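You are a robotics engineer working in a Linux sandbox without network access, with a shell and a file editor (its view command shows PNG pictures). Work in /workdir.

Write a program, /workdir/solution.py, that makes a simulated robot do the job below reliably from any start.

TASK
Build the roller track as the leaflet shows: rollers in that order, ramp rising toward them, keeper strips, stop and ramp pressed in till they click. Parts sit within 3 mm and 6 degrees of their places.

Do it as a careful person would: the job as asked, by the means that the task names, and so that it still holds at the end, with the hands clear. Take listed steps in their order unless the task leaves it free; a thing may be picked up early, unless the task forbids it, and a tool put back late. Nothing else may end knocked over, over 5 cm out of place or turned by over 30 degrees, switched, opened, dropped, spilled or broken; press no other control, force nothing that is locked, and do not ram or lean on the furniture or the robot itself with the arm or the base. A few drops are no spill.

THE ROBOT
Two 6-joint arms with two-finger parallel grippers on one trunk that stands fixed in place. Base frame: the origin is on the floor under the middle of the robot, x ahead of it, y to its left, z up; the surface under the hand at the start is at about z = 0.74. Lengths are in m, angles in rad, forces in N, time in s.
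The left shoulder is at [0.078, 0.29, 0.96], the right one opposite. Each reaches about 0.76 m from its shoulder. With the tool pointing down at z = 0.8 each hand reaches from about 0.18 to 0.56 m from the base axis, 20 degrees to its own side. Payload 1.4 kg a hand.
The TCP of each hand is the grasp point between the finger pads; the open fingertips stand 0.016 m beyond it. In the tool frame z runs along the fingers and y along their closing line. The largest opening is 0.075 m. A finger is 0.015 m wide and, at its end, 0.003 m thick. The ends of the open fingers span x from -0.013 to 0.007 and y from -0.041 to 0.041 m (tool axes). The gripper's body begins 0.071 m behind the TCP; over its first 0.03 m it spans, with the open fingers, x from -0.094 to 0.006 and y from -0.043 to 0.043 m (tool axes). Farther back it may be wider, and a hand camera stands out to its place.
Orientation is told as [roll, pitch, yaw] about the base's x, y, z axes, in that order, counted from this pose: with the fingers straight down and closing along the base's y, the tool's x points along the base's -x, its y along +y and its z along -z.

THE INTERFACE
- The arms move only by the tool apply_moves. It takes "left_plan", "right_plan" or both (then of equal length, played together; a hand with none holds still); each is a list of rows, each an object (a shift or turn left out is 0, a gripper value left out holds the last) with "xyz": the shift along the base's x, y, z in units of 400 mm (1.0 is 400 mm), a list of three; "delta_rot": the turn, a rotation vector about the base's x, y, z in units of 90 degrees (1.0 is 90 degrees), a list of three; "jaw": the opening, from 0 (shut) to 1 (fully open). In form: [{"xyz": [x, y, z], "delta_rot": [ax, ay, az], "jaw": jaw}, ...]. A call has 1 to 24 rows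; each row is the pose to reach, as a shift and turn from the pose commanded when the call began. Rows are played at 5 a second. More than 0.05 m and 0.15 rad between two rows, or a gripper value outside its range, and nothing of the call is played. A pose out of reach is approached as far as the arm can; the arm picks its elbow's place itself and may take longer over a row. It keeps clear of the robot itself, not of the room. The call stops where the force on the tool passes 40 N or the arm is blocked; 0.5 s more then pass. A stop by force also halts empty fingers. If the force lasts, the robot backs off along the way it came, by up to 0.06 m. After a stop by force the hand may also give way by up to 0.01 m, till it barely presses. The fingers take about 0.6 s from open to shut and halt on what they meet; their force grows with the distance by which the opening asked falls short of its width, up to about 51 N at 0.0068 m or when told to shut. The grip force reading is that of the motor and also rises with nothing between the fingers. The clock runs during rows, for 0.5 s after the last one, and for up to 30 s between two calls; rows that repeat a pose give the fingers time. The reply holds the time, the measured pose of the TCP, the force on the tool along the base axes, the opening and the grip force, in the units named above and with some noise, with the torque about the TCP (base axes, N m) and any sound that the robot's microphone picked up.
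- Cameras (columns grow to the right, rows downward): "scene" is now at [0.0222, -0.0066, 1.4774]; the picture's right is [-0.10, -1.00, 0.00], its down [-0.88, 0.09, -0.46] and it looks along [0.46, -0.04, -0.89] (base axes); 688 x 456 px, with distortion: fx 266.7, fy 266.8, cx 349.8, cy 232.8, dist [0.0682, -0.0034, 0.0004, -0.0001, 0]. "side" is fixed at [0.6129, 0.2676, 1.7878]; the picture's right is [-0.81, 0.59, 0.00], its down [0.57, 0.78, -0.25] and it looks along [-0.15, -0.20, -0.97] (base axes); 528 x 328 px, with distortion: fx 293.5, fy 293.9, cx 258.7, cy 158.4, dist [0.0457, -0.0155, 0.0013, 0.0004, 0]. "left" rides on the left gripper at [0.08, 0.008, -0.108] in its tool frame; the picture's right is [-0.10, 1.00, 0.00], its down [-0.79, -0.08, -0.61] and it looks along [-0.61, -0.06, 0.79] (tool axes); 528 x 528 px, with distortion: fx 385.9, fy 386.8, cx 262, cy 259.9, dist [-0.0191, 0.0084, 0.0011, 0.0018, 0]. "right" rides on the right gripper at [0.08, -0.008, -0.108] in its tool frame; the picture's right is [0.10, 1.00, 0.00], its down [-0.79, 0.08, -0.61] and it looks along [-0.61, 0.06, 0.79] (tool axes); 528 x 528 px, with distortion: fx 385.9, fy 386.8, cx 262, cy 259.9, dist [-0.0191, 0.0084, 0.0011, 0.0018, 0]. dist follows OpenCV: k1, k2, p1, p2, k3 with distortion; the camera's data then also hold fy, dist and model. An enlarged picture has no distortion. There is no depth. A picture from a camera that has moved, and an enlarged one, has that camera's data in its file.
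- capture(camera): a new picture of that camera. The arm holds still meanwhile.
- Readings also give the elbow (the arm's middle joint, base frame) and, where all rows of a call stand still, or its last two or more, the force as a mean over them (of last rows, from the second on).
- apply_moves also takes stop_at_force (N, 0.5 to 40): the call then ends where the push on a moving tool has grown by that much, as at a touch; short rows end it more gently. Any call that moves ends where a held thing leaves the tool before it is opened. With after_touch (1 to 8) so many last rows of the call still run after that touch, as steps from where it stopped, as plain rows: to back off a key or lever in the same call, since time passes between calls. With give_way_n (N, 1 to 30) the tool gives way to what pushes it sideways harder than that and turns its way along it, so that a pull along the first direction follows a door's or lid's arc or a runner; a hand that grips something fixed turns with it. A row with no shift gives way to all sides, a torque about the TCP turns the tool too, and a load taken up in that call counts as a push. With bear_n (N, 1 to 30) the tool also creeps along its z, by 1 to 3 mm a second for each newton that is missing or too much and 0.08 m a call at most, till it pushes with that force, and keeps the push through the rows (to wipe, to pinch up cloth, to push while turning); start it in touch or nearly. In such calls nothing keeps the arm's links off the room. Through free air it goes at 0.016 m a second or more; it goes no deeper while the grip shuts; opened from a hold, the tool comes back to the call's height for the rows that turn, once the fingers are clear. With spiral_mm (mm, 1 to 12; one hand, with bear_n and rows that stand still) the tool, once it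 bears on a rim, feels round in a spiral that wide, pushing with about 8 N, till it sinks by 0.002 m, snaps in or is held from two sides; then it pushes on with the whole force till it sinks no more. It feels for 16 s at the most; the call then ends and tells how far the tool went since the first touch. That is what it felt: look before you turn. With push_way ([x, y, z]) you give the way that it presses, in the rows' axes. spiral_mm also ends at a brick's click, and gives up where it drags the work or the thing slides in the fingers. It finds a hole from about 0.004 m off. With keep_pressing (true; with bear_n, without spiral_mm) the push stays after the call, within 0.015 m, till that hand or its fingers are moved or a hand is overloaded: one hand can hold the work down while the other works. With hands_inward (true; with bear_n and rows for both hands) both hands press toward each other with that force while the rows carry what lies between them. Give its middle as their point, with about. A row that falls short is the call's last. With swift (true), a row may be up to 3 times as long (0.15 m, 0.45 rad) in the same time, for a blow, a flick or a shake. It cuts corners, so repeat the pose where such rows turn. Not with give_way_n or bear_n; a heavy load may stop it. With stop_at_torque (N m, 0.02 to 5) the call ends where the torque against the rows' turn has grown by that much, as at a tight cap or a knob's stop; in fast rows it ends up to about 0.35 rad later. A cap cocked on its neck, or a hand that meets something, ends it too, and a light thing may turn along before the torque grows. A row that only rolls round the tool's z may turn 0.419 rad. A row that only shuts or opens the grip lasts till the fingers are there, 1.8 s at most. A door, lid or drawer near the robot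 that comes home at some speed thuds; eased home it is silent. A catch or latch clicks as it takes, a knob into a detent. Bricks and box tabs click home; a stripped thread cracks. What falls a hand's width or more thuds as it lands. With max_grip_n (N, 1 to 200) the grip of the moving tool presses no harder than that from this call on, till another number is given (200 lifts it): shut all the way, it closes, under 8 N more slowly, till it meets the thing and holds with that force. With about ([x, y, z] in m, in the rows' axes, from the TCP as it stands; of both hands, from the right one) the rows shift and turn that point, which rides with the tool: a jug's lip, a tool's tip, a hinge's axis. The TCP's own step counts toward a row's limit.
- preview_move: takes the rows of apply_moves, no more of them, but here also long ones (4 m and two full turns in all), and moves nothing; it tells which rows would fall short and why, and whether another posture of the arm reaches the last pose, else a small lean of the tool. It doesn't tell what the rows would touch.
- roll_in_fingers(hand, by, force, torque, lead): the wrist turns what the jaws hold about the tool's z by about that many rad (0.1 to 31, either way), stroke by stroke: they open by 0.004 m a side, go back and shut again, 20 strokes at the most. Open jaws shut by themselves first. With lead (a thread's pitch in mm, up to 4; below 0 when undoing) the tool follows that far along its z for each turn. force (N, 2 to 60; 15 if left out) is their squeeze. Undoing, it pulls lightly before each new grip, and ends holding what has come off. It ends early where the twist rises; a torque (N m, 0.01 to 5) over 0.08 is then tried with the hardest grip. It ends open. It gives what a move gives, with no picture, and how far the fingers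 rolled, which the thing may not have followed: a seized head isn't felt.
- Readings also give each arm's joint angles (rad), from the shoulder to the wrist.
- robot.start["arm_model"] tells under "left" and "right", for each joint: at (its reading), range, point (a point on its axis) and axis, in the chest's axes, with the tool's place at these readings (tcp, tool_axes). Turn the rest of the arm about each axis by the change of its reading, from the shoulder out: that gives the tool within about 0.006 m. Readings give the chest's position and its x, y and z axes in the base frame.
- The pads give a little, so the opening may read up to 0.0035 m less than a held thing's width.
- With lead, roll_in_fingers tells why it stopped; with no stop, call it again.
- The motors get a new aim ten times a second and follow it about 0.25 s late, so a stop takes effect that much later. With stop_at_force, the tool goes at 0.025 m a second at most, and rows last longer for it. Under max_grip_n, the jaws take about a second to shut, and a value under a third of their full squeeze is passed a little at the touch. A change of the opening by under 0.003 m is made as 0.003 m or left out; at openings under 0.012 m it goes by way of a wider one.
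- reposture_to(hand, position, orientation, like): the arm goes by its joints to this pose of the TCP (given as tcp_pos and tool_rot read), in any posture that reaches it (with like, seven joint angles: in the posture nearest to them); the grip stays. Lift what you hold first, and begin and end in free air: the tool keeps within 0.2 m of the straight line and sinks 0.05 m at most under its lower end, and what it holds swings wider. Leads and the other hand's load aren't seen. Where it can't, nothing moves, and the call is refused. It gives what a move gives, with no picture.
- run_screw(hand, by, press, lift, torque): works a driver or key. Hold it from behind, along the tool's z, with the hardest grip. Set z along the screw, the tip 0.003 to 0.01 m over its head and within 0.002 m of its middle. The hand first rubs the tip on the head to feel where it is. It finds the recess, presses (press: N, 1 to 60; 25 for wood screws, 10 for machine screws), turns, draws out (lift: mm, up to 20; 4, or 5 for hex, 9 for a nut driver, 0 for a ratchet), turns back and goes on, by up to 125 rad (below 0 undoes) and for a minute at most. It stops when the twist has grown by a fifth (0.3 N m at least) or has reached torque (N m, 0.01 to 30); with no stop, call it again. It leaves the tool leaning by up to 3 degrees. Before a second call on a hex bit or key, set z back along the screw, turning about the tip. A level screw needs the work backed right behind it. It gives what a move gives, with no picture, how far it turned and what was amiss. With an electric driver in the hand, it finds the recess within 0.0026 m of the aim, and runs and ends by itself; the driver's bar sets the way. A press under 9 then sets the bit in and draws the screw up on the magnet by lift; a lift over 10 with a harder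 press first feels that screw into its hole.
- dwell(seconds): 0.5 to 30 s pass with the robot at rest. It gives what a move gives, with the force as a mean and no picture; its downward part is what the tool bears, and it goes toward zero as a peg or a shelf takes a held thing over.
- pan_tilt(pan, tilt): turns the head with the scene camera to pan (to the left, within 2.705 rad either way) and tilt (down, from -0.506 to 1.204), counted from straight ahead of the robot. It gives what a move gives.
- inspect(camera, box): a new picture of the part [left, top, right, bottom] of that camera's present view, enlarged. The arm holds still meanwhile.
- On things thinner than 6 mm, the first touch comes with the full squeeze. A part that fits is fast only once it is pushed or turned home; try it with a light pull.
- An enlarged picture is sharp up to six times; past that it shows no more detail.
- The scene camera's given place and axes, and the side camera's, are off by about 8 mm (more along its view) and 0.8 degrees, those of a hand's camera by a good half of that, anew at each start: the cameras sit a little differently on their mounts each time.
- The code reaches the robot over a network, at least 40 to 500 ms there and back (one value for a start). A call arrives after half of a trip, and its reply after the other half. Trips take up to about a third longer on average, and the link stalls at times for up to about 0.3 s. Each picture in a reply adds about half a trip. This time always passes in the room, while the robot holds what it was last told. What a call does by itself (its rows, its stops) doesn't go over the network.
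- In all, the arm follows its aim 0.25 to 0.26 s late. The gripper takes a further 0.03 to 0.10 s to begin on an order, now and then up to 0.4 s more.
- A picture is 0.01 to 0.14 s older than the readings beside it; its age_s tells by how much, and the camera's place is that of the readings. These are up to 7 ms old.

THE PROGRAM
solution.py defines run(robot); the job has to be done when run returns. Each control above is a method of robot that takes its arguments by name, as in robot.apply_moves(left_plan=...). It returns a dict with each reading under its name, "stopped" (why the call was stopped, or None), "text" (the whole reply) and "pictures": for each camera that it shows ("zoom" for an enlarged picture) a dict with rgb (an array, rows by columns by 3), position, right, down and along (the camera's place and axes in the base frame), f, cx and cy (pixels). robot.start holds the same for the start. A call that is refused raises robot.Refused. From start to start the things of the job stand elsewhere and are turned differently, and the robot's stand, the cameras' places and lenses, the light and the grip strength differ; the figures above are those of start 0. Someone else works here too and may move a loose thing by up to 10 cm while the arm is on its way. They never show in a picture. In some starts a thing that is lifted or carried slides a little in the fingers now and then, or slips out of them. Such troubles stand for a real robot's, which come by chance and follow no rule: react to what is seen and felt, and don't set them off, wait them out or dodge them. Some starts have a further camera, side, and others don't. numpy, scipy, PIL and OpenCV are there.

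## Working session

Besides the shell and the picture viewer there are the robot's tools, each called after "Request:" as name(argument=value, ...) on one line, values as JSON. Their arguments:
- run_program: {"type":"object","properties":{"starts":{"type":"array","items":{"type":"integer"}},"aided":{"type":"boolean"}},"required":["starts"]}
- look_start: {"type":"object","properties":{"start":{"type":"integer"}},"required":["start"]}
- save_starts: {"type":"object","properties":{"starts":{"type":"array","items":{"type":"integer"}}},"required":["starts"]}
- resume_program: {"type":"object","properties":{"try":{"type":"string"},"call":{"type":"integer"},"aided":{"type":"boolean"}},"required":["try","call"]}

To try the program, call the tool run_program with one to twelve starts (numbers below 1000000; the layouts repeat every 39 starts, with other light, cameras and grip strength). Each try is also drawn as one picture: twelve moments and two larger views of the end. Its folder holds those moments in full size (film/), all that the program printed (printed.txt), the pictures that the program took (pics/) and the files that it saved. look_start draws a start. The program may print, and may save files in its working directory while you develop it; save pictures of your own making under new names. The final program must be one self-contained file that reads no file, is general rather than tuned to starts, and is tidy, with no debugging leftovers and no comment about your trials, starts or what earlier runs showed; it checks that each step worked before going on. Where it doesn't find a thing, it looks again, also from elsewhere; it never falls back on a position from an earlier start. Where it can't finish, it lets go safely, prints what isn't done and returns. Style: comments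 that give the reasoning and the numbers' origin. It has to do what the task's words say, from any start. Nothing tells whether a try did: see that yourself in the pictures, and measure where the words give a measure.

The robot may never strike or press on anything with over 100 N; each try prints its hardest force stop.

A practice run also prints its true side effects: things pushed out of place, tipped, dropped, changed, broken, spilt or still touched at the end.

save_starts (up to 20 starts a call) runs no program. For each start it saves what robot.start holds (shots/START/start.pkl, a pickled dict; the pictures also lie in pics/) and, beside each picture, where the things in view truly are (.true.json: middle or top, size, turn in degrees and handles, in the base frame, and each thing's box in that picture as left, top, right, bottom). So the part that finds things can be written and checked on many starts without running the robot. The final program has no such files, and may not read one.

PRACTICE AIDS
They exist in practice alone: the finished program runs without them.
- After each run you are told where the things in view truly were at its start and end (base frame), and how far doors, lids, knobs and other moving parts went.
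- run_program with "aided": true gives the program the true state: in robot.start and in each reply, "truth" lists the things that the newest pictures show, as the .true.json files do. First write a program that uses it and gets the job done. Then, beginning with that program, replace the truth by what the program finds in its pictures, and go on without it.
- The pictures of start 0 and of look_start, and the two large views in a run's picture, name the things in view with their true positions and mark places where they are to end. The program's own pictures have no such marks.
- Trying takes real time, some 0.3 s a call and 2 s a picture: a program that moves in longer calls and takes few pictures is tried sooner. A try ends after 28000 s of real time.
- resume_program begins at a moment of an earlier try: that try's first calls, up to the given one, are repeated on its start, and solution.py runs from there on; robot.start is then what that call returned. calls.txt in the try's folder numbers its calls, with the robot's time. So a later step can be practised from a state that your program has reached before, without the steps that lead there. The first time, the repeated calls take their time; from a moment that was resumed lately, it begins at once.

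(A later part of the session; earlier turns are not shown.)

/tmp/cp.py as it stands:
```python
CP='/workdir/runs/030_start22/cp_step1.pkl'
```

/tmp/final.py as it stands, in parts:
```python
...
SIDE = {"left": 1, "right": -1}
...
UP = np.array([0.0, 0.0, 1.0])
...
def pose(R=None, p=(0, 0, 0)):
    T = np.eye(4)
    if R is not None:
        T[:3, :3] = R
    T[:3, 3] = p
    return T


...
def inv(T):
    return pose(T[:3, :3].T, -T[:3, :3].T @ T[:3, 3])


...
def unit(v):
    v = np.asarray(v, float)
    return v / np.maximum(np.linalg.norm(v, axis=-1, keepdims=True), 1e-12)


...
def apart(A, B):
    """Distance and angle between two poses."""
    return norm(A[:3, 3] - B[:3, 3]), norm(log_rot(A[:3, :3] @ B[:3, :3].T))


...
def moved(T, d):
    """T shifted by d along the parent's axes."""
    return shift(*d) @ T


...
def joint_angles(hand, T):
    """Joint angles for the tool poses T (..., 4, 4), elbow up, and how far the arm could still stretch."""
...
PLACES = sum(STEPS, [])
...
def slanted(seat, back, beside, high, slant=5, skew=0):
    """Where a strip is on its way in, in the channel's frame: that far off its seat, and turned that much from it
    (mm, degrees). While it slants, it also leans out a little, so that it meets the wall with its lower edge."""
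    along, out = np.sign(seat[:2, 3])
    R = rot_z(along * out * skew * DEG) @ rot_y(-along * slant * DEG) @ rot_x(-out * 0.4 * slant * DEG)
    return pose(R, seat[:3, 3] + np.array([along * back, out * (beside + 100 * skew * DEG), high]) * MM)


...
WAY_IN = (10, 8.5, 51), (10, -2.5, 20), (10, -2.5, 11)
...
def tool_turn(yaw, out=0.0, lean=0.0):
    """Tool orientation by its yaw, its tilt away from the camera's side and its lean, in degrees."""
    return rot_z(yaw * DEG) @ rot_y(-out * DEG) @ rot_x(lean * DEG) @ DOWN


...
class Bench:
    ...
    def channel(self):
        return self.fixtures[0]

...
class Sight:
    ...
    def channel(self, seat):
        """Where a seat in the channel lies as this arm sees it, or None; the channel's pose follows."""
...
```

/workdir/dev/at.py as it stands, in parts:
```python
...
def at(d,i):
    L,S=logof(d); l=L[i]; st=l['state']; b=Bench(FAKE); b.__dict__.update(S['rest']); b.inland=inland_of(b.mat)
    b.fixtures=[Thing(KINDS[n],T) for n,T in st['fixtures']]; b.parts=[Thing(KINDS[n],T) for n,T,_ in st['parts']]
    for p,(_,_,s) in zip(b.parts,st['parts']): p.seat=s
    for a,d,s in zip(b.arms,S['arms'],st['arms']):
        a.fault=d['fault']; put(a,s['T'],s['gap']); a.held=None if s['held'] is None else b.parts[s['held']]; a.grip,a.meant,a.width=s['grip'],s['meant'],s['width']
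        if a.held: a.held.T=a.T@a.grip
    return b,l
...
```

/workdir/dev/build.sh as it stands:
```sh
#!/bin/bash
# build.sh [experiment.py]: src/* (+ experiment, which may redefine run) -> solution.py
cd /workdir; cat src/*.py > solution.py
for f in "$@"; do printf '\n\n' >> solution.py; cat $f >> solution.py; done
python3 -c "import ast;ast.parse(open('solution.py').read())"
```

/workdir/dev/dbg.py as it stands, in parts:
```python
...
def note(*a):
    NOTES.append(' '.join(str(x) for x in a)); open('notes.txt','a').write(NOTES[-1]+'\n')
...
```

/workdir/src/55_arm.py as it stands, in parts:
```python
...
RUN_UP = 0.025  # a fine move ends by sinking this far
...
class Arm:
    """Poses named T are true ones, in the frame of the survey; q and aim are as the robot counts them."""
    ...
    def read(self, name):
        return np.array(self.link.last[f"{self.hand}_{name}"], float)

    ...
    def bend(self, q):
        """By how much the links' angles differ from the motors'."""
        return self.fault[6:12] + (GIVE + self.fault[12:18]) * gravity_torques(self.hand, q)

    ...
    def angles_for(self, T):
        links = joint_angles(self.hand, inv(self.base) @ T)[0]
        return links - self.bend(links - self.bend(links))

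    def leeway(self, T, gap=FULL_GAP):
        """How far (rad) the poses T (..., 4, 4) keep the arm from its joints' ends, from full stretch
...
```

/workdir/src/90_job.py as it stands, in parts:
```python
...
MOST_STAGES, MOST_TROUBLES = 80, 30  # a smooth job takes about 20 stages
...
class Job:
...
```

Request:
run_program(starts=[73,46,74,75,51,40,62,48,76,68], aided=true)

```text
start 73: the program ran to its end; ended at 1068 s after 477 calls; force stops 0; side effects: none; picture: runs/042_start73/film.png
truly, at the start (base frame, m): track channel middle [0.516, -0.056, 0.756], turned -89.0 degrees; plain roller middle [0.406, 0.285, 0.763], turned 0.0 degrees; brake roller middle [0.472, -0.385, 0.763], turned 0.0 degrees; plain roller middle [0.537, 0.285, 0.763], turned 0.0 degrees; plain roller middle [0.604, 0.285, 0.763], turned 0.0 degrees; brake roller middle [0.603, -0.385, 0.763], turned 0.0 degrees; plain roller middle [0.537, -0.385, 0.763], turned 0.0 degrees; plain roller middle [0.405, -0.385, 0.763], turned 0.0 degrees; entry roller middle [0.471, 0.285, 0.763], turned 0.0 degrees; keeper strip middle [0.375, 0.083, 0.745], turned -37.0 degrees; keeper strip middle [0.691, 0.073, 0.745], turned 86.0 degrees; keeper strip middle [0.719, -0.215, 0.745], turned -82.0 degrees; keeper strip middle [0.503, -0.518, 0.745], turned -150.0 degrees; carton stop middle [0.396, -0.259, 0.751], turned 12.0 degrees; entry ramp middle [0.396, -0.093, 0.755], turned 162.0 degrees
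truly, at the end (base frame, m): track channel middle [0.515, -0.056, 0.756], turned -89.0 degrees; plain roller middle [0.512, 0.126, 0.765], turned -89.0 degrees; brake roller middle [0.515, -0.082, 0.765], turned 91.0 degrees; plain roller middle [0.514, -0.03, 0.765], turned -88.0 degrees; plain roller middle [0.514, 0.022, 0.765], turned -89.0 degrees; brake roller middle [0.513, 0.073, 0.765], turned 91.0 degrees; plain roller middle [0.517, -0.187, 0.765], turned -89.0 degrees; plain roller middle [0.516, -0.134, 0.765], turned 90.0 degrees; entry roller middle [0.517, -0.238, 0.765], turned -89.0 degrees; keeper strip middle [0.383, -0.006, 0.745], turned -41.0 degrees; keeper strip middle [0.691, 0.073, 0.745], turned 86.0 degrees; keeper strip middle [0.719, -0.215, 0.745], turned -82.0 degrees; keeper strip middle [0.503, -0.518, 0.745], turned -150.0 degrees; carton stop middle [0.396, -0.259, 0.751], turned 12.0 degrees; entry ramp middle [0.394, -0.095, 0.755], turned 160.0 degrees
Gave up: no way within reach
Not done: keeper strip, keeper strip, keeper strip, keeper strip, stop, ramp
troubles 31 real 707 cpu 89

start 46: the program ran to its end; ended at 917 s after 457 calls; force stops 0; side effects: none; picture: runs/042_start46/film.png
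truly, at the start (base frame, m): track channel middle [0.5, 0.076, 0.756], turned -91.0 degrees; plain roller middle [0.406, 0.385, 0.763], turned 0.0 degrees; brake roller middle [0.472, -0.285, 0.763], turned 0.0 degrees; plain roller middle [0.537, 0.385, 0.763], turned 0.0 degrees; plain roller middle [0.604, 0.385, 0.763], turned 0.0 degrees; brake roller middle [0.603, -0.285, 0.763], turned 0.0 degrees; plain roller middle [0.537, -0.285, 0.763], turned 0.0 degrees; plain roller middle [0.405, -0.285, 0.763], turned 0.0 degrees; entry roller middle [0.471, 0.385, 0.763], turned 0.0 degrees; keeper strip middle [0.71, 0.081, 0.745], turned -103.0 degrees; keeper strip middle [0.639, 0.185, 0.763], turned -90.0 degrees; keeper strip middle [0.695, -0.298, 0.745], turned 77.0 degrees; keeper strip middle [0.638, -0.085, 0.763], turned -90.0 degrees; carton stop middle [0.504, -0.376, 0.751], turned 28.0 degrees; entry ramp middle [0.386, 0.256, 0.755], turned 57.0 degrees
truly, at the end (base frame, m): track channel middle [0.5, 0.076, 0.756], turned -91.0 degrees; plain roller middle [0.503, 0.258, 0.765], turned -91.0 degrees; brake roller middle [0.499, 0.05, 0.765], turned 88.0 degrees; plain roller middle [0.501, 0.154, 0.765], turned -91.0 degrees; plain roller middle [0.5, 0.102, 0.765], turned -91.0 degrees; brake roller middle [0.502, 0.206, 0.765], turned 89.0 degrees; plain roller middle [0.497, -0.054, 0.765], turned 89.0 degrees; plain roller middle [0.498, -0.002, 0.765], turned 88.0 degrees; entry roller middle [0.497, -0.105, 0.765], turned -91.0 degrees; keeper strip middle [0.71, 0.081, 0.745], turned -103.0 degrees; keeper strip middle [0.382, -0.007, 0.745], turned 92.0 degrees; keeper strip middle [0.695, -0.298, 0.745], turned 77.0 degrees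; keeper strip middle [0.638, -0.085, 0.763], turned -90.0 degrees; carton stop middle [0.504, -0.376, 0.751], turned 28.0 degrees; entry ramp middle [0.386, 0.256, 0.755], turned 57.0 degrees
Gave up: no way within reach
Not done: keeper strip, keeper strip, keeper strip, keeper strip, stop, ramp
troubles 31 real 684 cpu 121

start 74: the program ran to its end; ended at 1967 s after 851 calls; force stops 0; side effects: none; picture: runs/042_start74/film.png
truly, at the start (base frame, m): track channel middle [0.438, -0.11, 0.756], turned -98.0 degrees; plain roller middle [0.356, 0.185, 0.763], turned 0.0 degrees; brake roller middle [0.422, -0.485, 0.763], turned 0.0 degrees; plain roller middle [0.487, 0.185, 0.763], turned 0.0 degrees; plain roller middle [0.554, 0.185, 0.763], turned 0.0 degrees; brake roller middle [0.553, -0.485, 0.763], turned 0.0 degrees; plain roller middle [0.487, -0.485, 0.763], turned 0.0 degrees; plain roller middle [0.355, -0.485, 0.763], turned 0.0 degrees; entry roller middle [0.421, 0.185, 0.763], turned 0.0 degrees; keeper strip middle [0.541, -0.015, 0.763], turned -90.0 degrees; keeper strip middle [0.667, 0.1, 0.745], turned -93.0 degrees; keeper strip middle [0.303, -0.141, 0.745], turned 98.0 degrees; keeper strip middle [0.629, -0.333, 0.747], turned 94.0 degrees; carton stop middle [0.629, -0.149, 0.751], turned -179.0 degrees; entry ramp middle [0.298, 0.062, 0.755], turned 25.0 degrees
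truly, at the end (base frame, m): track channel middle [0.437, -0.109, 0.756], turned -97.0 degrees; plain roller middle [0.461, 0.071, 0.765], turned -98.0 degrees; brake roller middle [0.434, -0.135, 0.765], turned 83.0 degrees; plain roller middle [0.44, -0.084, 0.765], turned -97.0 degrees; plain roller middle [0.447, -0.032, 0.765], turned -98.0 degrees; brake roller middle [0.454, 0.02, 0.765], turned 82.0 degrees; plain roller middle [0.427, -0.187, 0.765], turned 83.0 degrees; plain roller middle [0.42, -0.238, 0.765], turned -98.0 degrees; entry roller middle [0.413, -0.29, 0.765], turned -97.0 degrees; keeper strip middle [0.451, -0.216, 0.762], turned -97.0 degrees; keeper strip middle [0.423, -0.003, 0.762], turned 83.0 degrees; keeper strip middle [0.396, -0.209, 0.762], turned 83.0 degrees; keeper strip middle [0.478, -0.01, 0.762], turned -98.0 degrees; carton stop middle [0.466, 0.114, 0.778], turned 83.0 degrees; entry ramp middle [0.408, -0.33, 0.764], turned -97.0 degrees
The roller track is built.
troubles 1 real 1205 cpu 159

start 75: the program ran to its end; ended at 1949 s after 892 calls; force stops 0; side effects: none; picture: runs/042_start75/film.png
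truly, at the start (base frame, m): track channel middle [0.494, -0.15, 0.756], turned -90.0 degrees; plain roller middle [0.406, 0.185, 0.763], turned 0.0 degrees; brake roller middle [0.472, -0.485, 0.763], turned 0.0 degrees; plain roller middle [0.537, 0.185, 0.763], turned 0.0 degrees; plain roller middle [0.604, 0.185, 0.763], turned 0.0 degrees; brake roller middle [0.603, -0.485, 0.763], turned 0.0 degrees; plain roller middle [0.537, -0.485, 0.763], turned 0.0 degrees; plain roller middle [0.405, -0.485, 0.763], turned 0.0 degrees; entry roller middle [0.471, 0.185, 0.763], turned 0.0 degrees; keeper strip middle [0.488, 0.126, 0.745], turned 180.0 degrees; keeper strip middle [0.649, -0.002, 0.749], turned -173.0 degrees; keeper strip middle [0.735, -0.189, 0.745], turned -86.0 degrees; keeper strip middle [0.366, -0.28, 0.745], turned 72.0 degrees; carton stop middle [0.374, -0.575, 0.751], turned 59.0 degrees; entry ramp middle [0.421, 0.308, 0.755], turned 36.0 degrees
truly, at the end (base frame, m): track channel middle [0.494, -0.15, 0.756], turned -90.0 degrees; plain roller middle [0.494, -0.073, 0.765], turned 90.0 degrees; brake roller middle [0.494, -0.176, 0.765], turned -90.0 degrees; plain roller middle [0.494, 0.032, 0.765], turned -89.0 degrees; plain roller middle [0.494, -0.228, 0.765], turned -90.0 degrees; brake roller middle [0.494, -0.02, 0.765], turned 91.0 degrees; plain roller middle [0.494, -0.28, 0.765], turned -90.0 degrees; plain roller middle [0.494, -0.124, 0.765], turned 90.0 degrees; entry roller middle [0.494, -0.332, 0.765], turned -90.0 degrees; keeper strip middle [0.466, -0.254, 0.762], turned -90.0 degrees; keeper strip middle [0.522, -0.046, 0.762], turned 90.0 degrees; keeper strip middle [0.522, -0.254, 0.762], turned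 -90.0 degrees; keeper strip middle [0.466, -0.046, 0.762], turned 90.0 degrees; carton stop middle [0.494, 0.075, 0.778], turned -90.0 degrees; entry ramp middle [0.494, -0.372, 0.764], turned -90.0 degrees
The roller track is built.
troubles 1 real 1251 cpu 187

start 51: the program ran to its end; ended at 1789 s after 905 calls; force stops 0; side effects: none; picture: runs/042_start51/film.png
truly, at the start (base frame, m): track channel middle [0.503, 0.041, 0.756], turned 87.0 degrees; plain roller middle [0.406, 0.385, 0.763], turned 0.0 degrees; brake roller middle [0.472, -0.285, 0.763], turned 0.0 degrees; plain roller middle [0.537, 0.385, 0.763], turned 0.0 degrees; plain roller middle [0.604, 0.385, 0.763], turned 0.0 degrees; brake roller middle [0.603, -0.285, 0.763], turned 0.0 degrees; plain roller middle [0.537, -0.285, 0.763], turned 0.0 degrees; plain roller middle [0.405, -0.285, 0.763], turned 0.0 degrees; entry roller middle [0.471, 0.385, 0.763], turned 0.0 degrees; keeper strip middle [0.591, 0.185, 0.763], turned -90.0 degrees; keeper strip middle [0.639, 0.185, 0.763], turned -90.0 degrees; keeper strip middle [0.593, -0.052, 0.764], turned -84.0 degrees; keeper strip middle [0.358, -0.089, 0.745], turned -79.0 degrees; carton stop middle [0.698, -0.011, 0.751], turned 25.0 degrees; entry ramp middle [0.373, 0.074, 0.755], turned 50.0 degrees
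truly, at the end (base frame, m): track channel middle [0.501, 0.041, 0.756], turned 87.0 degrees; plain roller middle [0.506, 0.119, 0.765], turned -94.0 degrees; brake roller middle [0.493, -0.089, 0.765], turned 87.0 degrees; plain roller middle [0.509, 0.171, 0.765], turned 87.0 degrees; plain roller middle [0.499, 0.015, 0.765], turned -93.0 degrees; brake roller middle [0.502, 0.067, 0.765], turned 87.0 degrees; plain roller middle [0.496, -0.037, 0.765], turned 87.0 degrees; plain roller middle [0.49, -0.14, 0.765], turned 87.0 degrees; entry roller middle [0.512, 0.223, 0.765], turned 87.0 degrees; keeper strip middle [0.479, 0.146, 0.762], turned -94.0 degrees; keeper strip middle [0.467, -0.061, 0.762], turned 87.0 degrees; keeper strip middle [0.523, -0.064, 0.762], turned -93.0 degrees; keeper strip middle [0.535, 0.143, 0.762], turned 87.0 degrees; carton stop middle [0.488, -0.184, 0.778], turned -93.0 degrees; entry ramp middle [0.515, 0.263, 0.764], turned 87.0 degrees
The roller track is built.
troubles 1 real 1204 cpu 184

start 40: the program ran to its end; ended at 975 s after 544 calls; force stops 0; side effects: none; picture: runs/042_start40/film.png
truly, at the start (base frame, m): track channel middle [0.456, -0.059, 0.756], turned -94.0 degrees; plain roller middle [0.406, 0.285, 0.763], turned 0.0 degrees; brake roller middle [0.472, -0.385, 0.763], turned 0.0 degrees; plain roller middle [0.537, 0.285, 0.763], turned 0.0 degrees; plain roller middle [0.604, 0.285, 0.763], turned 0.0 degrees; brake roller middle [0.603, -0.385, 0.763], turned 0.0 degrees; plain roller middle [0.537, -0.385, 0.763], turned 0.0 degrees; plain roller middle [0.405, -0.385, 0.763], turned 0.0 degrees; entry roller middle [0.471, 0.285, 0.763], turned 0.0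 degrees; keeper strip middle [0.591, 0.085, 0.763], turned -90.0 degrees; keeper strip middle [0.689, 0.038, 0.748], turned -119.0 degrees; keeper strip middle [0.578, -0.129, 0.763], turned -85.0 degrees; keeper strip middle [0.649, -0.282, 0.747], turned -163.0 degrees; carton stop middle [0.326, -0.267, 0.751], turned -178.0 degrees; entry ramp middle [0.337, -0.135, 0.755], turned -79.0 degrees
truly, at the end (base frame, m): track channel middle [0.456, -0.059, 0.756], turned -94.0 degrees; plain roller middle [0.47, 0.122, 0.765], turned -94.0 degrees; brake roller middle [0.453, -0.085, 0.765], turned 85.0 degrees; plain roller middle [0.462, 0.019, 0.765], turned -94.0 degrees; plain roller middle [0.457, -0.033, 0.765], turned -94.0 degrees; brake roller middle [0.465, 0.071, 0.765], turned 85.0 degrees; plain roller middle [0.445, -0.188, 0.765], turned 86.0 degrees; plain roller middle [0.449, -0.137, 0.765], turned 85.0 degrees; entry roller middle [0.441, -0.241, 0.765], turned -94.0 degrees; keeper strip middle [0.436, 0.047, 0.762], turned 85.0 degrees; keeper strip middle [0.689, 0.038, 0.748], turned -119.0 degrees; keeper strip middle [0.398, 0.411, 0.745], turned -44.0 degrees; keeper strip middle [0.492, 0.042, 0.762], turned -95.0 degrees; carton stop middle [0.326, -0.267, 0.751], turned -178.0 degrees; entry ramp middle [0.337, -0.135, 0.755], turned -79.0 degrees
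Gave up: no way within reach
Not done: keeper strip, keeper strip, stop, ramp
troubles 31 real 674 cpu 105

start 62: the program ran to its end; ended at 957 s after 519 calls; force stops 0; side effects: none; picture: runs/042_start62/film.png
truly, at the start (base frame, m): track channel middle [0.464, 0.021, 0.756], turned -93.0 degrees; plain roller middle [0.406, 0.335, 0.763], turned 0.0 degrees; brake roller middle [0.472, -0.335, 0.763], turned 0.0 degrees; plain roller middle [0.537, 0.335, 0.763], turned 0.0 degrees; plain roller middle [0.604, 0.335, 0.763], turned 0.0 degrees; brake roller middle [0.603, -0.335, 0.763], turned 0.0 degrees; plain roller middle [0.537, -0.335, 0.763], turned 0.0 degrees; plain roller middle [0.405, -0.335, 0.763], turned 0.0 degrees; entry roller middle [0.471, 0.335, 0.763], turned 0.0 degrees; keeper strip middle [0.331, 0.301, 0.745], turned -82.0 degrees; keeper strip middle [0.685, 0.212, 0.747], turned 76.0 degrees; keeper strip middle [0.68, -0.074, 0.746], turned -80.0 degrees; keeper strip middle [0.583, -0.174, 0.763], turned -110.0 degrees; carton stop middle [0.345, -0.164, 0.751], turned -156.0 degrees; entry ramp middle [0.366, -0.07, 0.755], turned -108.0 degrees
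truly, at the end (base frame, m): track channel middle [0.463, 0.021, 0.756], turned -93.0 degrees; plain roller middle [0.472, 0.203, 0.765], turned -93.0 degrees; brake roller middle [0.462, -0.005, 0.765], turned 87.0 degrees; plain roller middle [0.464, 0.047, 0.765], turned -93.0 degrees; plain roller middle [0.467, 0.099, 0.765], turned -93.0 degrees; brake roller middle [0.47, 0.151, 0.765], turned 86.0 degrees; plain roller middle [0.459, -0.057, 0.765], turned 87.0 degrees; plain roller middle [0.457, -0.109, 0.765], turned 87.0 degrees; entry roller middle [0.454, -0.16, 0.765], turned -93.0 degrees; keeper strip middle [0.412, -0.246, 0.759], turned 0.0 degrees; keeper strip middle [0.685, 0.212, 0.747], turned 76.0 degrees; keeper strip middle [0.68, -0.074, 0.746], turned -80.0 degrees; keeper strip middle [0.43, -0.081, 0.762], turned -93.0 degrees; carton stop middle [0.345, -0.164, 0.751], turned -156.0 degrees; entry ramp middle [0.366, -0.07, 0.755], turned -108.0 degrees
Gave up: no way within reach
Not done: keeper strip, keeper strip, keeper strip, stop, ramp
troubles 31 real 682 cpu 102

start 48: the program ran to its end; ended at 1589 s after 857 calls; force stops 0; side effects: none; picture: runs/042_start48/film.png
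truly, at the start (base frame, m): track channel middle [0.502, -0.183, 0.756], turned 92.0 degrees; plain roller middle [0.406, 0.185, 0.763], turned 0.0 degrees; brake roller middle [0.472, -0.485, 0.763], turned 0.0 degrees; plain roller middle [0.537, 0.185, 0.763], turned 0.0 degrees; plain roller middle [0.604, 0.185, 0.763], turned 0.0 degrees; brake roller middle [0.603, -0.485, 0.763], turned 0.0 degrees; plain roller middle [0.537, -0.485, 0.763], turned 0.0 degrees; plain roller middle [0.405, -0.485, 0.763], turned 0.0 degrees; entry roller middle [0.471, 0.185, 0.763], turned 0.0 degrees; keeper strip middle [0.375, -0.093, 0.745], turned -125.0 degrees; keeper strip middle [0.524, 0.121, 0.745], turned -4.0 degrees; keeper strip middle [0.59, -0.285, 0.763], turned -90.0 degrees; keeper strip middle [0.714, -0.378, 0.745], turned -81.0 degrees; carton stop middle [0.307, -0.472, 0.751], turned -54.0 degrees; entry ramp middle [0.442, 0.276, 0.755], turned 114.0 degrees
truly, at the end (base frame, m): track channel middle [0.501, -0.183, 0.756], turned 92.0 degrees; plain roller middle [0.506, -0.365, 0.765], turned 92.0 degrees; brake roller middle [0.505, -0.313, 0.765], turned 92.0 degrees; plain roller middle [0.496, -0.053, 0.765], turned -88.0 degrees; plain roller middle [0.498, -0.105, 0.765], turned -88.0 degrees; brake roller middle [0.5, -0.157, 0.765], turned 91.0 degrees; plain roller middle [0.501, -0.209, 0.765], turned 92.0 degrees; plain roller middle [0.503, -0.261, 0.765], turned 92.0 degrees; entry roller middle [0.495, -0.002, 0.765], turned -88.0 degrees; keeper strip middle [0.47, -0.08, 0.762], turned -88.0 degrees; keeper strip middle [0.532, -0.286, 0.762], turned 92.0 degrees; keeper strip middle [0.476, -0.288, 0.762], turned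 -88.0 degrees; keeper strip middle [0.526, -0.079, 0.762], turned -88.0 degrees; carton stop middle [0.508, -0.408, 0.778], turned 92.0 degrees; entry ramp middle [0.494, 0.039, 0.764], turned 92.0 degrees
The roller track is built.
troubles 0 real 1072 cpu 147

start 76: the program ran to its end; ended at 1393 s after 753 calls; force stops 0; side effects: none; picture: runs/042_start76/film.png
truly, at the start (base frame, m): track channel middle [0.365, 0.041, 0.756], turned -91.0 degrees; plain roller middle [0.256, 0.335, 0.763], turned 0.0 degrees; brake roller middle [0.322, -0.335, 0.763], turned 0.0 degrees; plain roller middle [0.387, 0.335, 0.763], turned 0.0 degrees; plain roller middle [0.454, 0.335, 0.763], turned 0.0 degrees; brake roller middle [0.453, -0.335, 0.763], turned 0.0 degrees; plain roller middle [0.387, -0.335, 0.763], turned 0.0 degrees; plain roller middle [0.255, -0.335, 0.763], turned 0.0 degrees; entry roller middle [0.321, 0.335, 0.763], turned 0.0 degrees; keeper strip middle [0.253, 0.084, 0.745], turned -111.0 degrees; keeper strip middle [0.532, 0.276, 0.747], turned 85.0 degrees; keeper strip middle [0.404, -0.286, 0.747], turned 0.0 degrees; keeper strip middle [0.488, -0.135, 0.763], turned -90.0 degrees; carton stop middle [0.4, -0.43, 0.751], turned 146.0 degrees; entry ramp middle [0.278, 0.249, 0.755], turned 51.0 degrees; track layout card middle [0.765, -0.227, 0.873], turned -90.0 degrees
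truly, at the end (base frame, m): track channel middle [0.365, 0.041, 0.756], turned -92.0 degrees; plain roller middle [0.369, 0.223, 0.765], turned -91.0 degrees; brake roller middle [0.364, 0.015, 0.765], turned 88.0 degrees; plain roller middle [0.365, 0.067, 0.765], turned -91.0 degrees; plain roller middle [0.367, 0.119, 0.765], turned -92.0 degrees; brake roller middle [0.368, 0.171, 0.765], turned 88.0 degrees; plain roller middle [0.361, -0.088, 0.765], turned 89.0 degrees; plain roller middle [0.363, -0.036, 0.765], turned 89.0 degrees; entry roller middle [0.36, -0.141, 0.765], turned -91.0 degrees; keeper strip middle [0.395, 0.144, 0.762], turned -92.0 degrees; keeper strip middle [0.334, -0.062, 0.762], turned 88.0 degrees; keeper strip middle [0.339, 0.146, 0.762], turned 89.0 degrees; keeper strip middle [0.39, -0.063, 0.762], turned -92.0 degrees; carton stop middle [0.371, 0.266, 0.778], turned -92.0 degrees; entry ramp middle [0.359, -0.181, 0.764], turned -91.0 degrees
The roller track is built.
troubles 0 real 951 cpu 139

start 68: the program ran to its end; ended at 862 s after 424 calls; force stops 0; side effects: none; picture: runs/042_start68/film.png
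truly, at the start (base frame, m): track channel middle [0.492, -0.151, 0.756], turned -83.0 degrees; plain roller middle [0.406, 0.235, 0.763], turned 0.0 degrees; brake roller middle [0.472, -0.435, 0.763], turned 0.0 degrees; plain roller middle [0.537, 0.235, 0.763], turned 0.0 degrees; plain roller middle [0.604, 0.235, 0.763], turned 0.0 degrees; brake roller middle [0.603, -0.435, 0.763], turned 0.0 degrees; plain roller middle [0.537, -0.435, 0.763], turned 0.0 degrees; plain roller middle [0.405, -0.435, 0.763], turned 0.0 degrees; entry roller middle [0.471, 0.235, 0.763], turned 0.0 degrees; keeper strip middle [0.309, 0.126, 0.745], turned -100.0 degrees; keeper strip middle [0.539, 0.183, 0.747], turned -176.0 degrees; keeper strip middle [0.59, -0.235, 0.763], turned -90.0 degrees; keeper strip middle [0.638, -0.235, 0.763], turned -90.0 degrees; carton stop middle [0.33, -0.292, 0.751], turned 177.0 degrees; entry ramp middle [0.598, -0.097, 0.755], turned -176.0 degrees
truly, at the end (base frame, m): track channel middle [0.492, -0.151, 0.756], turned -83.0 degrees; plain roller middle [0.468, 0.03, 0.765], turned -82.0 degrees; brake roller middle [0.495, -0.176, 0.765], turned -83.0 degrees; plain roller middle [0.481, -0.073, 0.765], turned -82.0 degrees; plain roller middle [0.501, -0.228, 0.765], turned -83.0 degrees; brake roller middle [0.475, -0.021, 0.765], turned 98.0 degrees; plain roller middle [0.508, -0.28, 0.765], turned -83.0 degrees; plain roller middle [0.488, -0.125, 0.765], turned -83.0 degrees; entry roller middle [0.514, -0.331, 0.765], turned -82.0 degrees; keeper strip middle [0.309, 0.126, 0.745], turned -100.0 degrees; keeper strip middle [0.539, 0.183, 0.747], turned -176.0 degrees; keeper strip middle [0.393, 0.005, 0.745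], turned -90.0 degrees; keeper strip middle [0.638, -0.235, 0.763], turned -90.0 degrees; carton stop middle [0.33, -0.292, 0.751], turned 177.0 degrees; entry ramp middle [0.598, -0.097, 0.755], turned -176.0 degrees
Gave up: no way within reach
Not done: keeper strip, keeper strip, keeper strip, keeper strip, stop, ramp
troubles 31 real 601 cpu 96
```

```bash
cd /workdir; for s in 73 46 40 62 68; do echo == $s; grep -m2 -B7 TROUBLE runs/042_start$s/notes.txt | grep -v review | cut -c1-150; done
```

```text
== 73
   wall [-1.9  2.5  1.3] [4.8 0.3 0. ]
   low [-2.3  1.4  5.6] [-0.8 -0.2 -0.4]
  settle right 1 [2.2 1.  5. ] 0.85
 held 0.68 gap 12.1 [-0.6 -0.1  0.7  0.   0.1  0.1]
   #77 held call 462
 channel 0.67 [ 0.3 -0.4  0.3  0.1 -0.   0.1]
  settle right 2 [-11.2  -2.   15.1] 5.30
TROUBLE the hand doesn't get to its place
TROUBLE no way within reach
== 46
   sink 1 [0.2 0.9 1.7] [-0.9 -0.6 -0.3]
inserted 1 0
 channel 0.77 [-0.3  0.5  1.7  0.1 -0.  -0. ]
 sits red roller [0.44] [-0.9 -0.6  0.9 -0.5  0.  -0.1]
   #45 sits call 250
 loose red roller [0.45] 0.45 [ 0.   0.5 -0.1] [-0.   1.5  0.7] up 89.5
   #46 loose call 250
TROUBLE the red roller is not in its seat
--
   #74 held call 440
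 channel 0.70 [ 0.6  0.1  0.9 -0.1 -0.3  0.1]
  settle left 1 [-0.7 -0.6  1.4] 0.45
 held 0.74 gap 11.8 [-0.  -0.   1.1 -0.  -1.7 -0.2]
   #75 held call 443
 channel 0.70 [ 0.3  0.2  1.3 -0.  -0.3  0. ]
  settle left 2 [-24.2   3.9   9.7] 5.97
TROUBLE the hand doesn't get to its place
== 40
   #64 loose call 374
  settle right 2 [ 0.4 -0.2 -0.4] 0.17
 deep [-1.1 -0.1 -2.3]
  settle right 0 [-0.4  0.4 -1.1] 0.12
 down [ 0.7 -1.7  0.1] [ 1.4  0.5 -0.1] open 34
 gap 12.4 of 13.2 force 58
   >> 383 apply_moves stopped in row 6 (right hand): the held thing left the tool; the commanded pose is now the measured one
TROUBLE stopped in row 6 (right hand): the held thing left the tool; the commanded pose is now the measured one
--
 held 0.65 gap 6.9 [ 1.   1.2  6.4 -2.   5.7 -0.7]
   #80 held call 523
  settle right 0 [1.2 1.4 4.8] 0.63
 held 0.71 gap 6.9 [-0.1 -0.2  0.6 -0.6 -0.   0.3]
   #81 held call 528
 offered -0.61 [-0.  -0.7  0.  -0.1 -0.7 -4.1]
   #82 offered call 529
TROUBLE the keeper strip doesn't show to the other hand
== 62
   sink -5 [-0.6  0.8  1.6] [1.7 0.2 4.6]
inserted 1 0
 channel 0.76 [-0.5  0.3  2.5  0.1 -0.  -0. ]
 sits red roller [0.4] [-0.5 -0.6  2.1 -0.6 -0.  -0.1]
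   #33 sits call 183
 loose red roller [0.4 0.4] 0.40 [ 0.   0.4 -0.8] [-0.2  1.2  2.1] up 89.6
   #34 loose call 183
TROUBLE the red roller is not in its seat
--
   wall [-0.4 -1.   2.5] [2.6 1.1 0.6]
   low [-0.3 -1.  10.7] [-0.5 -1.6  4.2]
  settle right 1 [-2.5 -1.4 -1.3] 0.78
 held 0.70 gap 11.8 [ 0.  -0.1 -0.3  0.1  0.1 -0.2]
   #83 held call 507
 channel 0.79 [ 0.2 -0.4  0.4 -0.2 -0.   0. ]
  settle right 2 [-23.7 -11.9   3.9] 8.35
TROUBLE the hand doesn't get to its place
== 68
   wall [ 1.2  1.  -0.3] [ 4.1 -0.2 -0.9]
   low [-1.5  0.8  5.5] [ 0.8 -1.4 -0.6]
  settle right 1 [-1.   0.3 -1.3] 0.19
 held 0.79 gap 12.0 [ 0.9 -0.   0.2 -0.  -0.2  0.1]
   #69 held call 410
 channel 0.74 [ 0.2  0.1 -0.6 -0.2 -0.1 -0. ]
  settle right 2 [-26.5  -1.6   2.2] 6.43
TROUBLE the hand doesn't get to its place
TROUBLE no way within reach
```

```bash
cd /workdir; grep -c 'eased off' runs/042_start*/notes.txt; cat > dev/t_top.py <<'E'
exec(open('/workdir/dev/at.py').read())
def tops(d,idx):
    b,l=at(d,idx); arm=[a for a in b.arms if a.held][0]; part=arm.held
    seats=[s for k,s in PLACES if k is part.kind]
    seat=min([s@tw for s in seats for tw in part.kind.twins],key=lambda s:np.dot(apart(b.channel.T@s,part.T),(1,.1)))
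    held = pose(seat[:3, :3]) @ inv(arm.grip)
    at_=lambda *o: b.channel.T@slanted(seat,*o)@held
    top, leaning, low = [at_(*o,5,1) for o in WAY_IN]
    back=unit((top-leaning)[:3,3]); print(d,idx,'bend',np.round(arm.bend(arm.q),3))
    for n,T in (('now',arm.T),('before',moved(top,RUN_UP*back)),('top',top),('low',low),('seat',at_(0,0,0,0))):
        print(arm.hand,n,np.round(T[:3,3],3),np.round(T[:3,2],2),np.round(arm.angles_for(T),3),'%.3f'%arm.leeway(T,.013))
    side=SIDE[arm.hand]; goal=pose(tool_turn(45*side),[*np.clip([0.2, 0.55 * side], *b.inland),1.0]); print('park',goal[:3,3],arm.leeway(goal),arm.angles_for(goal))
for a in sys.argv[2:]:
    s,i=a.split(':'); tops('/workdir/runs/%s_start%s'%(sys.argv[1],s),int(i))
E
python3 dev/t_top.py 042 73:77 46:75 62:83 68:69; sed -n '/#69 held/,+6p' runs/042_start68/notes.txt; sed -n 408,416p runs/042_start68/calls.txt
```

```text
runs/042_start40/notes.txt:0
runs/042_start46/notes.txt:0
runs/042_start48/notes.txt:0
runs/042_start51/notes.txt:0
runs/042_start62/notes.txt:0
runs/042_start68/notes.txt:0
runs/042_start73/notes.txt:0
runs/042_start74/notes.txt:0
runs/042_start75/notes.txt:0
runs/042_start76/notes.txt:0
/workdir/runs/042_start73 77 bend [ 0.004  0.002 -0.002  0.016  0.007  0.002]
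right now [ 0.55  -0.208  0.829] [-0.01 -0.04 -1.  ] [0.114 0.988 0.961 1.207 1.605 1.665] 0.330
right before [ 0.573 -0.212  0.868] [-0.03 -0.12 -0.99] [0.126 1.218 0.363 1.606 1.684 1.664] -0.068
right top [ 0.565 -0.212  0.844] [-0.03 -0.12 -0.99] [0.128 1.151 0.58  1.456 1.684 1.666] -0.007
right low [ 0.554 -0.213  0.804] [-0.03 -0.12 -0.99] [0.13  1.071 0.893 1.223 1.683 1.669] 0.271
right seat [ 0.552 -0.207  0.789] [-0.   -0.04 -1.  ] [0.114 1.024 1.055 1.064 1.599 1.666] 0.393
park [ 0.393 -0.55   1.   ] -0.30165242031020423 [-0.6663  0.9333  0.3632  1.8404  1.5745  0.1268]
/workdir/runs/042_start46 75 bend [-0.006  0.008 -0.002 -0.007 -0.029 -0.039]
left now [0.532 0.182 0.833] [ 0.   -0.01 -1.  ] [0.172 0.941 1.046 1.17  1.589 1.757] 0.302
left before [0.551 0.187 0.864] [-0.03  0.08 -1.  ] [0.186 1.218 0.377 1.615 1.677 1.753] -0.076
left top [0.543 0.187 0.84 ] [-0.03  0.08 -1.  ] [0.188 1.084 0.735 1.393 1.677 1.756] 0.113
left low [0.532 0.187 0.8  ] [-0.03  0.08 -1.  ] [0.192 1.038 0.982 1.191 1.677 1.759] 0.300
left seat [0.531 0.181 0.79 ] [-0.   -0.01 -1.  ] [0.176 0.995 1.121 1.047 1.595 1.757] 0.302
park [0.386 0.55  1.   ] -0.3177180244834483 [-0.635   0.9372  0.3626  1.8581  1.618   0.1765]
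/workdir/runs/042_start62 83 bend [-0.007  0.012 -0.006 -0.038 -0.042  0.019]
right now [ 0.478 -0.122  0.832] [ 0.   -0.24 -0.97] [ 0.541  1.207  0.595  1.507  1.811 -0.998] -0.005
right before [ 0.496 -0.13   0.865] [-0.04 -0.33 -0.94] [ 0.527  1.288  0.367  1.741  1.871 -1.022] -0.198
right top [ 0.488 -0.13   0.841] [-0.04 -0.33 -0.94] [ 0.535  1.328  0.367  1.703  1.869 -1.013] -0.160
right low [ 0.477 -0.129  0.801] [-0.04 -0.33 -0.94] [ 0.548  1.401  0.367  1.633  1.866 -1.   ] -0.090
right seat [ 0.476 -0.123  0.786] [-0.01 -0.24 -0.97] [ 0.542  1.235  0.725  1.363  1.81  -0.999] 0.099
park [ 0.383 -0.55   1.   ] -0.3258014703269172 [-0.6321  0.957   0.3672  1.8656  1.6174  0.1195]
/workdir/runs/042_start68 69 bend [-0.009  0.007  0.008 -0.014 -0.049  0.018]
right now [ 0.53  -0.25   0.838] [-0.   -0.02 -1.  ] [0.045 0.945 1.013 1.202 1.636 1.451] 0.338
right before [ 0.55  -0.253  0.866] [-0.02 -0.11 -0.99] [0.068 1.144 0.51  1.532 1.725 1.462] -0.016
right top [ 0.542 -0.254  0.842] [-0.02 -0.11 -0.99] [0.067 1.05  0.784 1.351 1.726 1.461] 0.164
right low [ 0.531 -0.256  0.802] [-0.02 -0.11 -0.99] [0.065 1.013 1.016 1.157 1.726 1.459] 0.383
right seat [ 0.529 -0.25   0.792] [ 0.   -0.02 -1.  ] [0.045 0.99  1.117 1.053 1.634 1.454] 0.487
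park [ 0.386 -0.55   1.   ] -0.3171585266975825 [-0.6298  0.9492  0.3523  1.8581  1.6312  0.1166]
   #69 held call 410
 channel 0.74 [ 0.2  0.1 -0.6 -0.2 -0.1 -0. ]
  settle right 2 [-26.5  -1.6   2.2] 6.43
TROUBLE the hand doesn't get to its place
TROUBLE no way within reach
TROUBLE no way within reach
TROUBLE no way within reach
408 819.4 s apply_moves
409 822.1 s apply_moves
410 822.4 s capture
411 825.9 s apply_moves
412 828.6 s apply_moves
413 831.4 s apply_moves
414 833.4 s apply_moves
415 839.1 s apply_moves
416 843.9 s apply_moves
```

```bash
cd /workdir; cat > solution.py <<'E'
def run(robot):
    print(robot.start["text"])
    print(robot.dwell(seconds=0.5)["text"])
E
cat dev/res.sh dev/x_res.py
```

```text
#!/bin/bash
# res.sh runs/NNN_startS tag : build a resume program
cd /workdir; echo "CP='/workdir/$1/cp_$2.pkl'" > /tmp/cp.py; dev/build.sh dev/dbg.py /tmp/cp.py dev/x_res.py; grep "CHECKPOINT $2" $1/notes.txt
def run(robot):
    t0=time.time(); job=Job(robot); job.bench=restore(robot,CP); job.handler=Handler(job.bench)
    try: job.work(); job.leave(); print([k.name for k,_ in job.undone()])
    except Exception: note(traceback.format_exc()); print('CRASH')
    finally: print('troubles',sum(n.startswith('TROUBLE') for n in NOTES),'real %.0f cpu %.0f'%(time.time()-t0,time.process_time())); dump()
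```

Request:
resume_program(try="runs/042_start68", call=413, aided=true)

```text
start 68: the program ran to its end; ended at 833 s after 1 calls; force stops 0; side effects: rt keeper3 is still touched; picture: runs/043_start68/film.png
truly, at the start (base frame, m): track channel middle [0.492, -0.151, 0.756], turned -83.0 degrees; plain roller middle [0.406, 0.235, 0.763], turned 0.0 degrees; brake roller middle [0.472, -0.435, 0.763], turned 0.0 degrees; plain roller middle [0.537, 0.235, 0.763], turned 0.0 degrees; plain roller middle [0.604, 0.235, 0.763], turned 0.0 degrees; brake roller middle [0.603, -0.435, 0.763], turned 0.0 degrees; plain roller middle [0.537, -0.435, 0.763], turned 0.0 degrees; plain roller middle [0.405, -0.435, 0.763], turned 0.0 degrees; entry roller middle [0.471, 0.235, 0.763], turned 0.0 degrees; keeper strip middle [0.309, 0.126, 0.745], turned -100.0 degrees; keeper strip middle [0.539, 0.183, 0.747], turned -176.0 degrees; keeper strip middle [0.59, -0.235, 0.763], turned -90.0 degrees; keeper strip middle [0.638, -0.235, 0.763], turned -90.0 degrees; carton stop middle [0.33, -0.292, 0.751], turned 177.0 degrees; entry ramp middle [0.598, -0.097, 0.755], turned -176.0 degrees
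truly, at the end (base frame, m): track channel middle [0.492, -0.151, 0.756], turned -83.0 degrees; plain roller middle [0.468, 0.03, 0.765], turned -82.0 degrees; brake roller middle [0.495, -0.176, 0.765], turned -83.0 degrees; plain roller middle [0.481, -0.073, 0.765], turned -82.0 degrees; plain roller middle [0.501, -0.228, 0.765], turned -83.0 degrees; brake roller middle [0.475, -0.021, 0.765], turned 98.0 degrees; plain roller middle [0.508, -0.28, 0.765], turned -83.0 degrees; plain roller middle [0.488, -0.125, 0.765], turned -83.0 degrees; entry roller middle [0.514, -0.331, 0.765], turned -82.0 degrees; keeper strip middle [0.309, 0.126, 0.745], turned -100.0 degrees; keeper strip middle [0.539, 0.183, 0.747], turned -176.0 degrees; keeper strip middle [0.578, -0.26, 0.81], turned 98.0 degrees; keeper strip middle [0.638, -0.235, 0.763], turned -90.0 degrees; carton stop middle [0.33, -0.292, 0.751], turned 177.0 degrees; entry ramp middle [0.598, -0.097, 0.755], turned -176.0 degrees; track layout card middle [0.825, -0.362, 0.873], turned -102.0 degrees
time_s: 831.4
left_tcp_pos: [0.2019, 0.5125, 1.0016]
left_tool_rot: [0.014, 0.032, 0.693]
left_ft_force: [0.3, 0.5, -0.2]
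left_torque: [0.04, 0.0, 0.0]
left_finger_gap: 0.045
left_finger_force: 0.1
left_joint angles: [-0.929, 0.124, 0.0, 1.613, 1.431, 1.59, -0.236]
left_elbow: [0.0922, 0.3419, 1.222]
right_tcp_pos: [0.5725, -0.2486, 0.8382]
right_tool_rot: [-0.021, -0.159, -1.388]
right_ft_force: [-2.3, -0.6, 0.5]
right_torque: [-0.01, -0.02, -0.01]
right_finger_gap: 0.012
right_finger_force: 53.9
right_joint angles: [0.068, 1.274, 0.0, 0.351, 1.518, 1.731, 1.457]
right_elbow: [0.3321, -0.281, 1.0371]
right joints allow a turn about the tool's z of: [0.524, 0.0]
chest position: [-0.0, 0.0, 0.9601]
chest axes: [[1.0, 0.0, 0.0], [0.0, 1.0, 0.0], [0.0, 0.0, 1.0]]
head pan, tilt: [-0.002, 1.0]
time_s: 832.6
left_tcp_pos: [0.2019, 0.5125, 1.0016]
left_tool_rot: [0.014, 0.032, 0.693]
left_ft_force: [-0.1, 0.5, -0.5]
left_mean force: [0.12, 0.37, 0.02]
left_torque: [-0.02, 0.01, -0.03]
left_finger_gap: 0.045
left_finger_force: 0.0
left_joint angles: [-0.929, 0.124, 0.0, 1.613, 1.431, 1.59, -0.236]
left_elbow: [0.0922, 0.3419, 1.222]
right_tcp_pos: [0.5726, -0.2486, 0.8382]
right_tool_rot: [-0.021, -0.159, -1.388]
right_ft_force: [-2.3, -0.1, -0.2]
right_mean force: [-2.23, -0.08, -0.16]
right_torque: [0.0, 0.02, 0.0]
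right_finger_gap: 0.012
right_finger_force: 53.8
right_joint angles: [0.068, 1.276, 0.0, 0.351, 1.518, 1.731, 1.457]
right_elbow: [0.3321, -0.281, 1.0371]
chest position: [-0.0, 0.0, 0.9601]
chest axes: [[1.0, 0.0, 0.0], [0.0, 1.0, 0.0], [0.0, 0.0, 1.0]]
head pan, tilt: [-0.002, 1.0]
```

```bash
cd /workdir; sed -n '/CHECKPOINT step1/,/TROUBLE/p' runs/042_start68/notes.txt | cut -c1-150 | grep -v review; dev/res.sh runs/042_start68 step1; cat >> solution.py <<'E'

_ap=Arm.approach
def _approach(s,T,back=UP,run=RUN_UP):
    lag=s.lag.copy(); _ap(s,T,back,run)
    note('      ap want',np.round(s.angles_for(T),3),'side',s.side,'lag',np.round(lag,3),'aim',np.round(joint_angles(s.hand,s.aim)[0],3),'got',np.round(s.q,3),s.runs,s.adrift)
Arm.approach=_approach
MOST_TROUBLES=0; MOST_STAGES=1
Job.leave=lambda s:None
E
```

```text
CHECKPOINT step1 call 386 t 767.9
pick keeper strip right cost 3.5 [ 0.587 -0.236  0.763] w13 tip[ 0  0 32] dir[ 0.  0. -1.] lean10
  settle right 0 [ 1.9 -1.4  0.8] 0.27
 loose keeper strip [0.83 0.41 0.83] 0.83 [ 1.5 -4.4  0.1] [ 0.9 -5.   0.6] up 85.3
   #66 loose call 391
  settle right 1 [-0.6  0.1  0.6] 0.15
 down [ 0.6 -0.1  1. ] [0.6 0.2 1. ] open 34
 gap 12.6 of 13.2 force 55
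 held 0.80 gap 12.3 [-0.1 -0.4 -0.4 -0.1  1.1 -0.1]
   #67 held call 398
next goal cost 0.1 [ 0.529 -0.25   0.748]
  settle right 1 [1.  0.8 1.6] 0.15
 held 0.75 gap 12.0 [ 0.6  0.1  1.2  0.  -0.1 -0. ]
   #68 held call 402
 channel 0.78 [-0.3 -0.4 -0.4 -0.2  0.   0.2]
  settle right 1 [1.8 0.  2.9] 0.32
   wall [ 1.2  1.  -0.3] [ 4.1 -0.2 -0.9]
   low [-1.5  0.8  5.5] [ 0.8 -1.4 -0.6]
  settle right 1 [-1.   0.3 -1.3] 0.19
 held 0.79 gap 12.0 [ 0.9 -0.   0.2 -0.  -0.2  0.1]
   #69 held call 410
 channel 0.74 [ 0.2  0.1 -0.6 -0.2 -0.1 -0. ]
  settle right 2 [-26.5  -1.6   2.2] 6.43
TROUBLE the hand doesn't get to its place
CHECKPOINT step1 call 386 t 767.9
```

Request:
resume_program(try="runs/042_start68", call=386, aided=true)

```text
start 68: the program ran to its end; ended at 832 s after 32 calls; force stops 0; side effects: none; picture: runs/044_start68/film.png
truly, at the start (base frame, m): track channel middle [0.492, -0.151, 0.756], turned -83.0 degrees; plain roller middle [0.406, 0.235, 0.763], turned 0.0 degrees; brake roller middle [0.472, -0.435, 0.763], turned 0.0 degrees; plain roller middle [0.537, 0.235, 0.763], turned 0.0 degrees; plain roller middle [0.604, 0.235, 0.763], turned 0.0 degrees; brake roller middle [0.603, -0.435, 0.763], turned 0.0 degrees; plain roller middle [0.537, -0.435, 0.763], turned 0.0 degrees; plain roller middle [0.405, -0.435, 0.763], turned 0.0 degrees; entry roller middle [0.471, 0.235, 0.763], turned 0.0 degrees; keeper strip middle [0.309, 0.126, 0.745], turned -100.0 degrees; keeper strip middle [0.539, 0.183, 0.747], turned -176.0 degrees; keeper strip middle [0.59, -0.235, 0.763], turned -90.0 degrees; keeper strip middle [0.638, -0.235, 0.763], turned -90.0 degrees; carton stop middle [0.33, -0.292, 0.751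], turned 177.0 degrees; entry ramp middle [0.598, -0.097, 0.755], turned -176.0 degrees
truly, at the end (base frame, m): track channel middle [0.492, -0.151, 0.756], turned -83.0 degrees; plain roller middle [0.468, 0.03, 0.765], turned -82.0 degrees; brake roller middle [0.495, -0.176, 0.765], turned -83.0 degrees; plain roller middle [0.481, -0.073, 0.765], turned -82.0 degrees; plain roller middle [0.501, -0.228, 0.765], turned -83.0 degrees; brake roller middle [0.475, -0.021, 0.765], turned 98.0 degrees; plain roller middle [0.508, -0.279, 0.765], turned -83.0 degrees; plain roller middle [0.488, -0.125, 0.765], turned -83.0 degrees; entry roller middle [0.514, -0.331, 0.765], turned -82.0 degrees; keeper strip middle [0.309, 0.126, 0.745], turned -100.0 degrees; keeper strip middle [0.539, 0.183, 0.747], turned -176.0 degrees; keeper strip middle [0.532, -0.25, 0.763], turned 97.0 degrees; keeper strip middle [0.638, -0.235, 0.763], turned -90.0 degrees; carton stop middle [0.33, -0.292, 0.751], turned 177.0 degrees; entry ramp middle [0.598, -0.097, 0.755], turned -176.0 degrees; track layout card middle [0.825, -0.362, 0.873], turned -102.0 degrees
['keeper strip', 'keeper strip', 'keeper strip', 'keeper strip', 'stop', 'ramp']
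troubles 0 real 33 cpu 7
```

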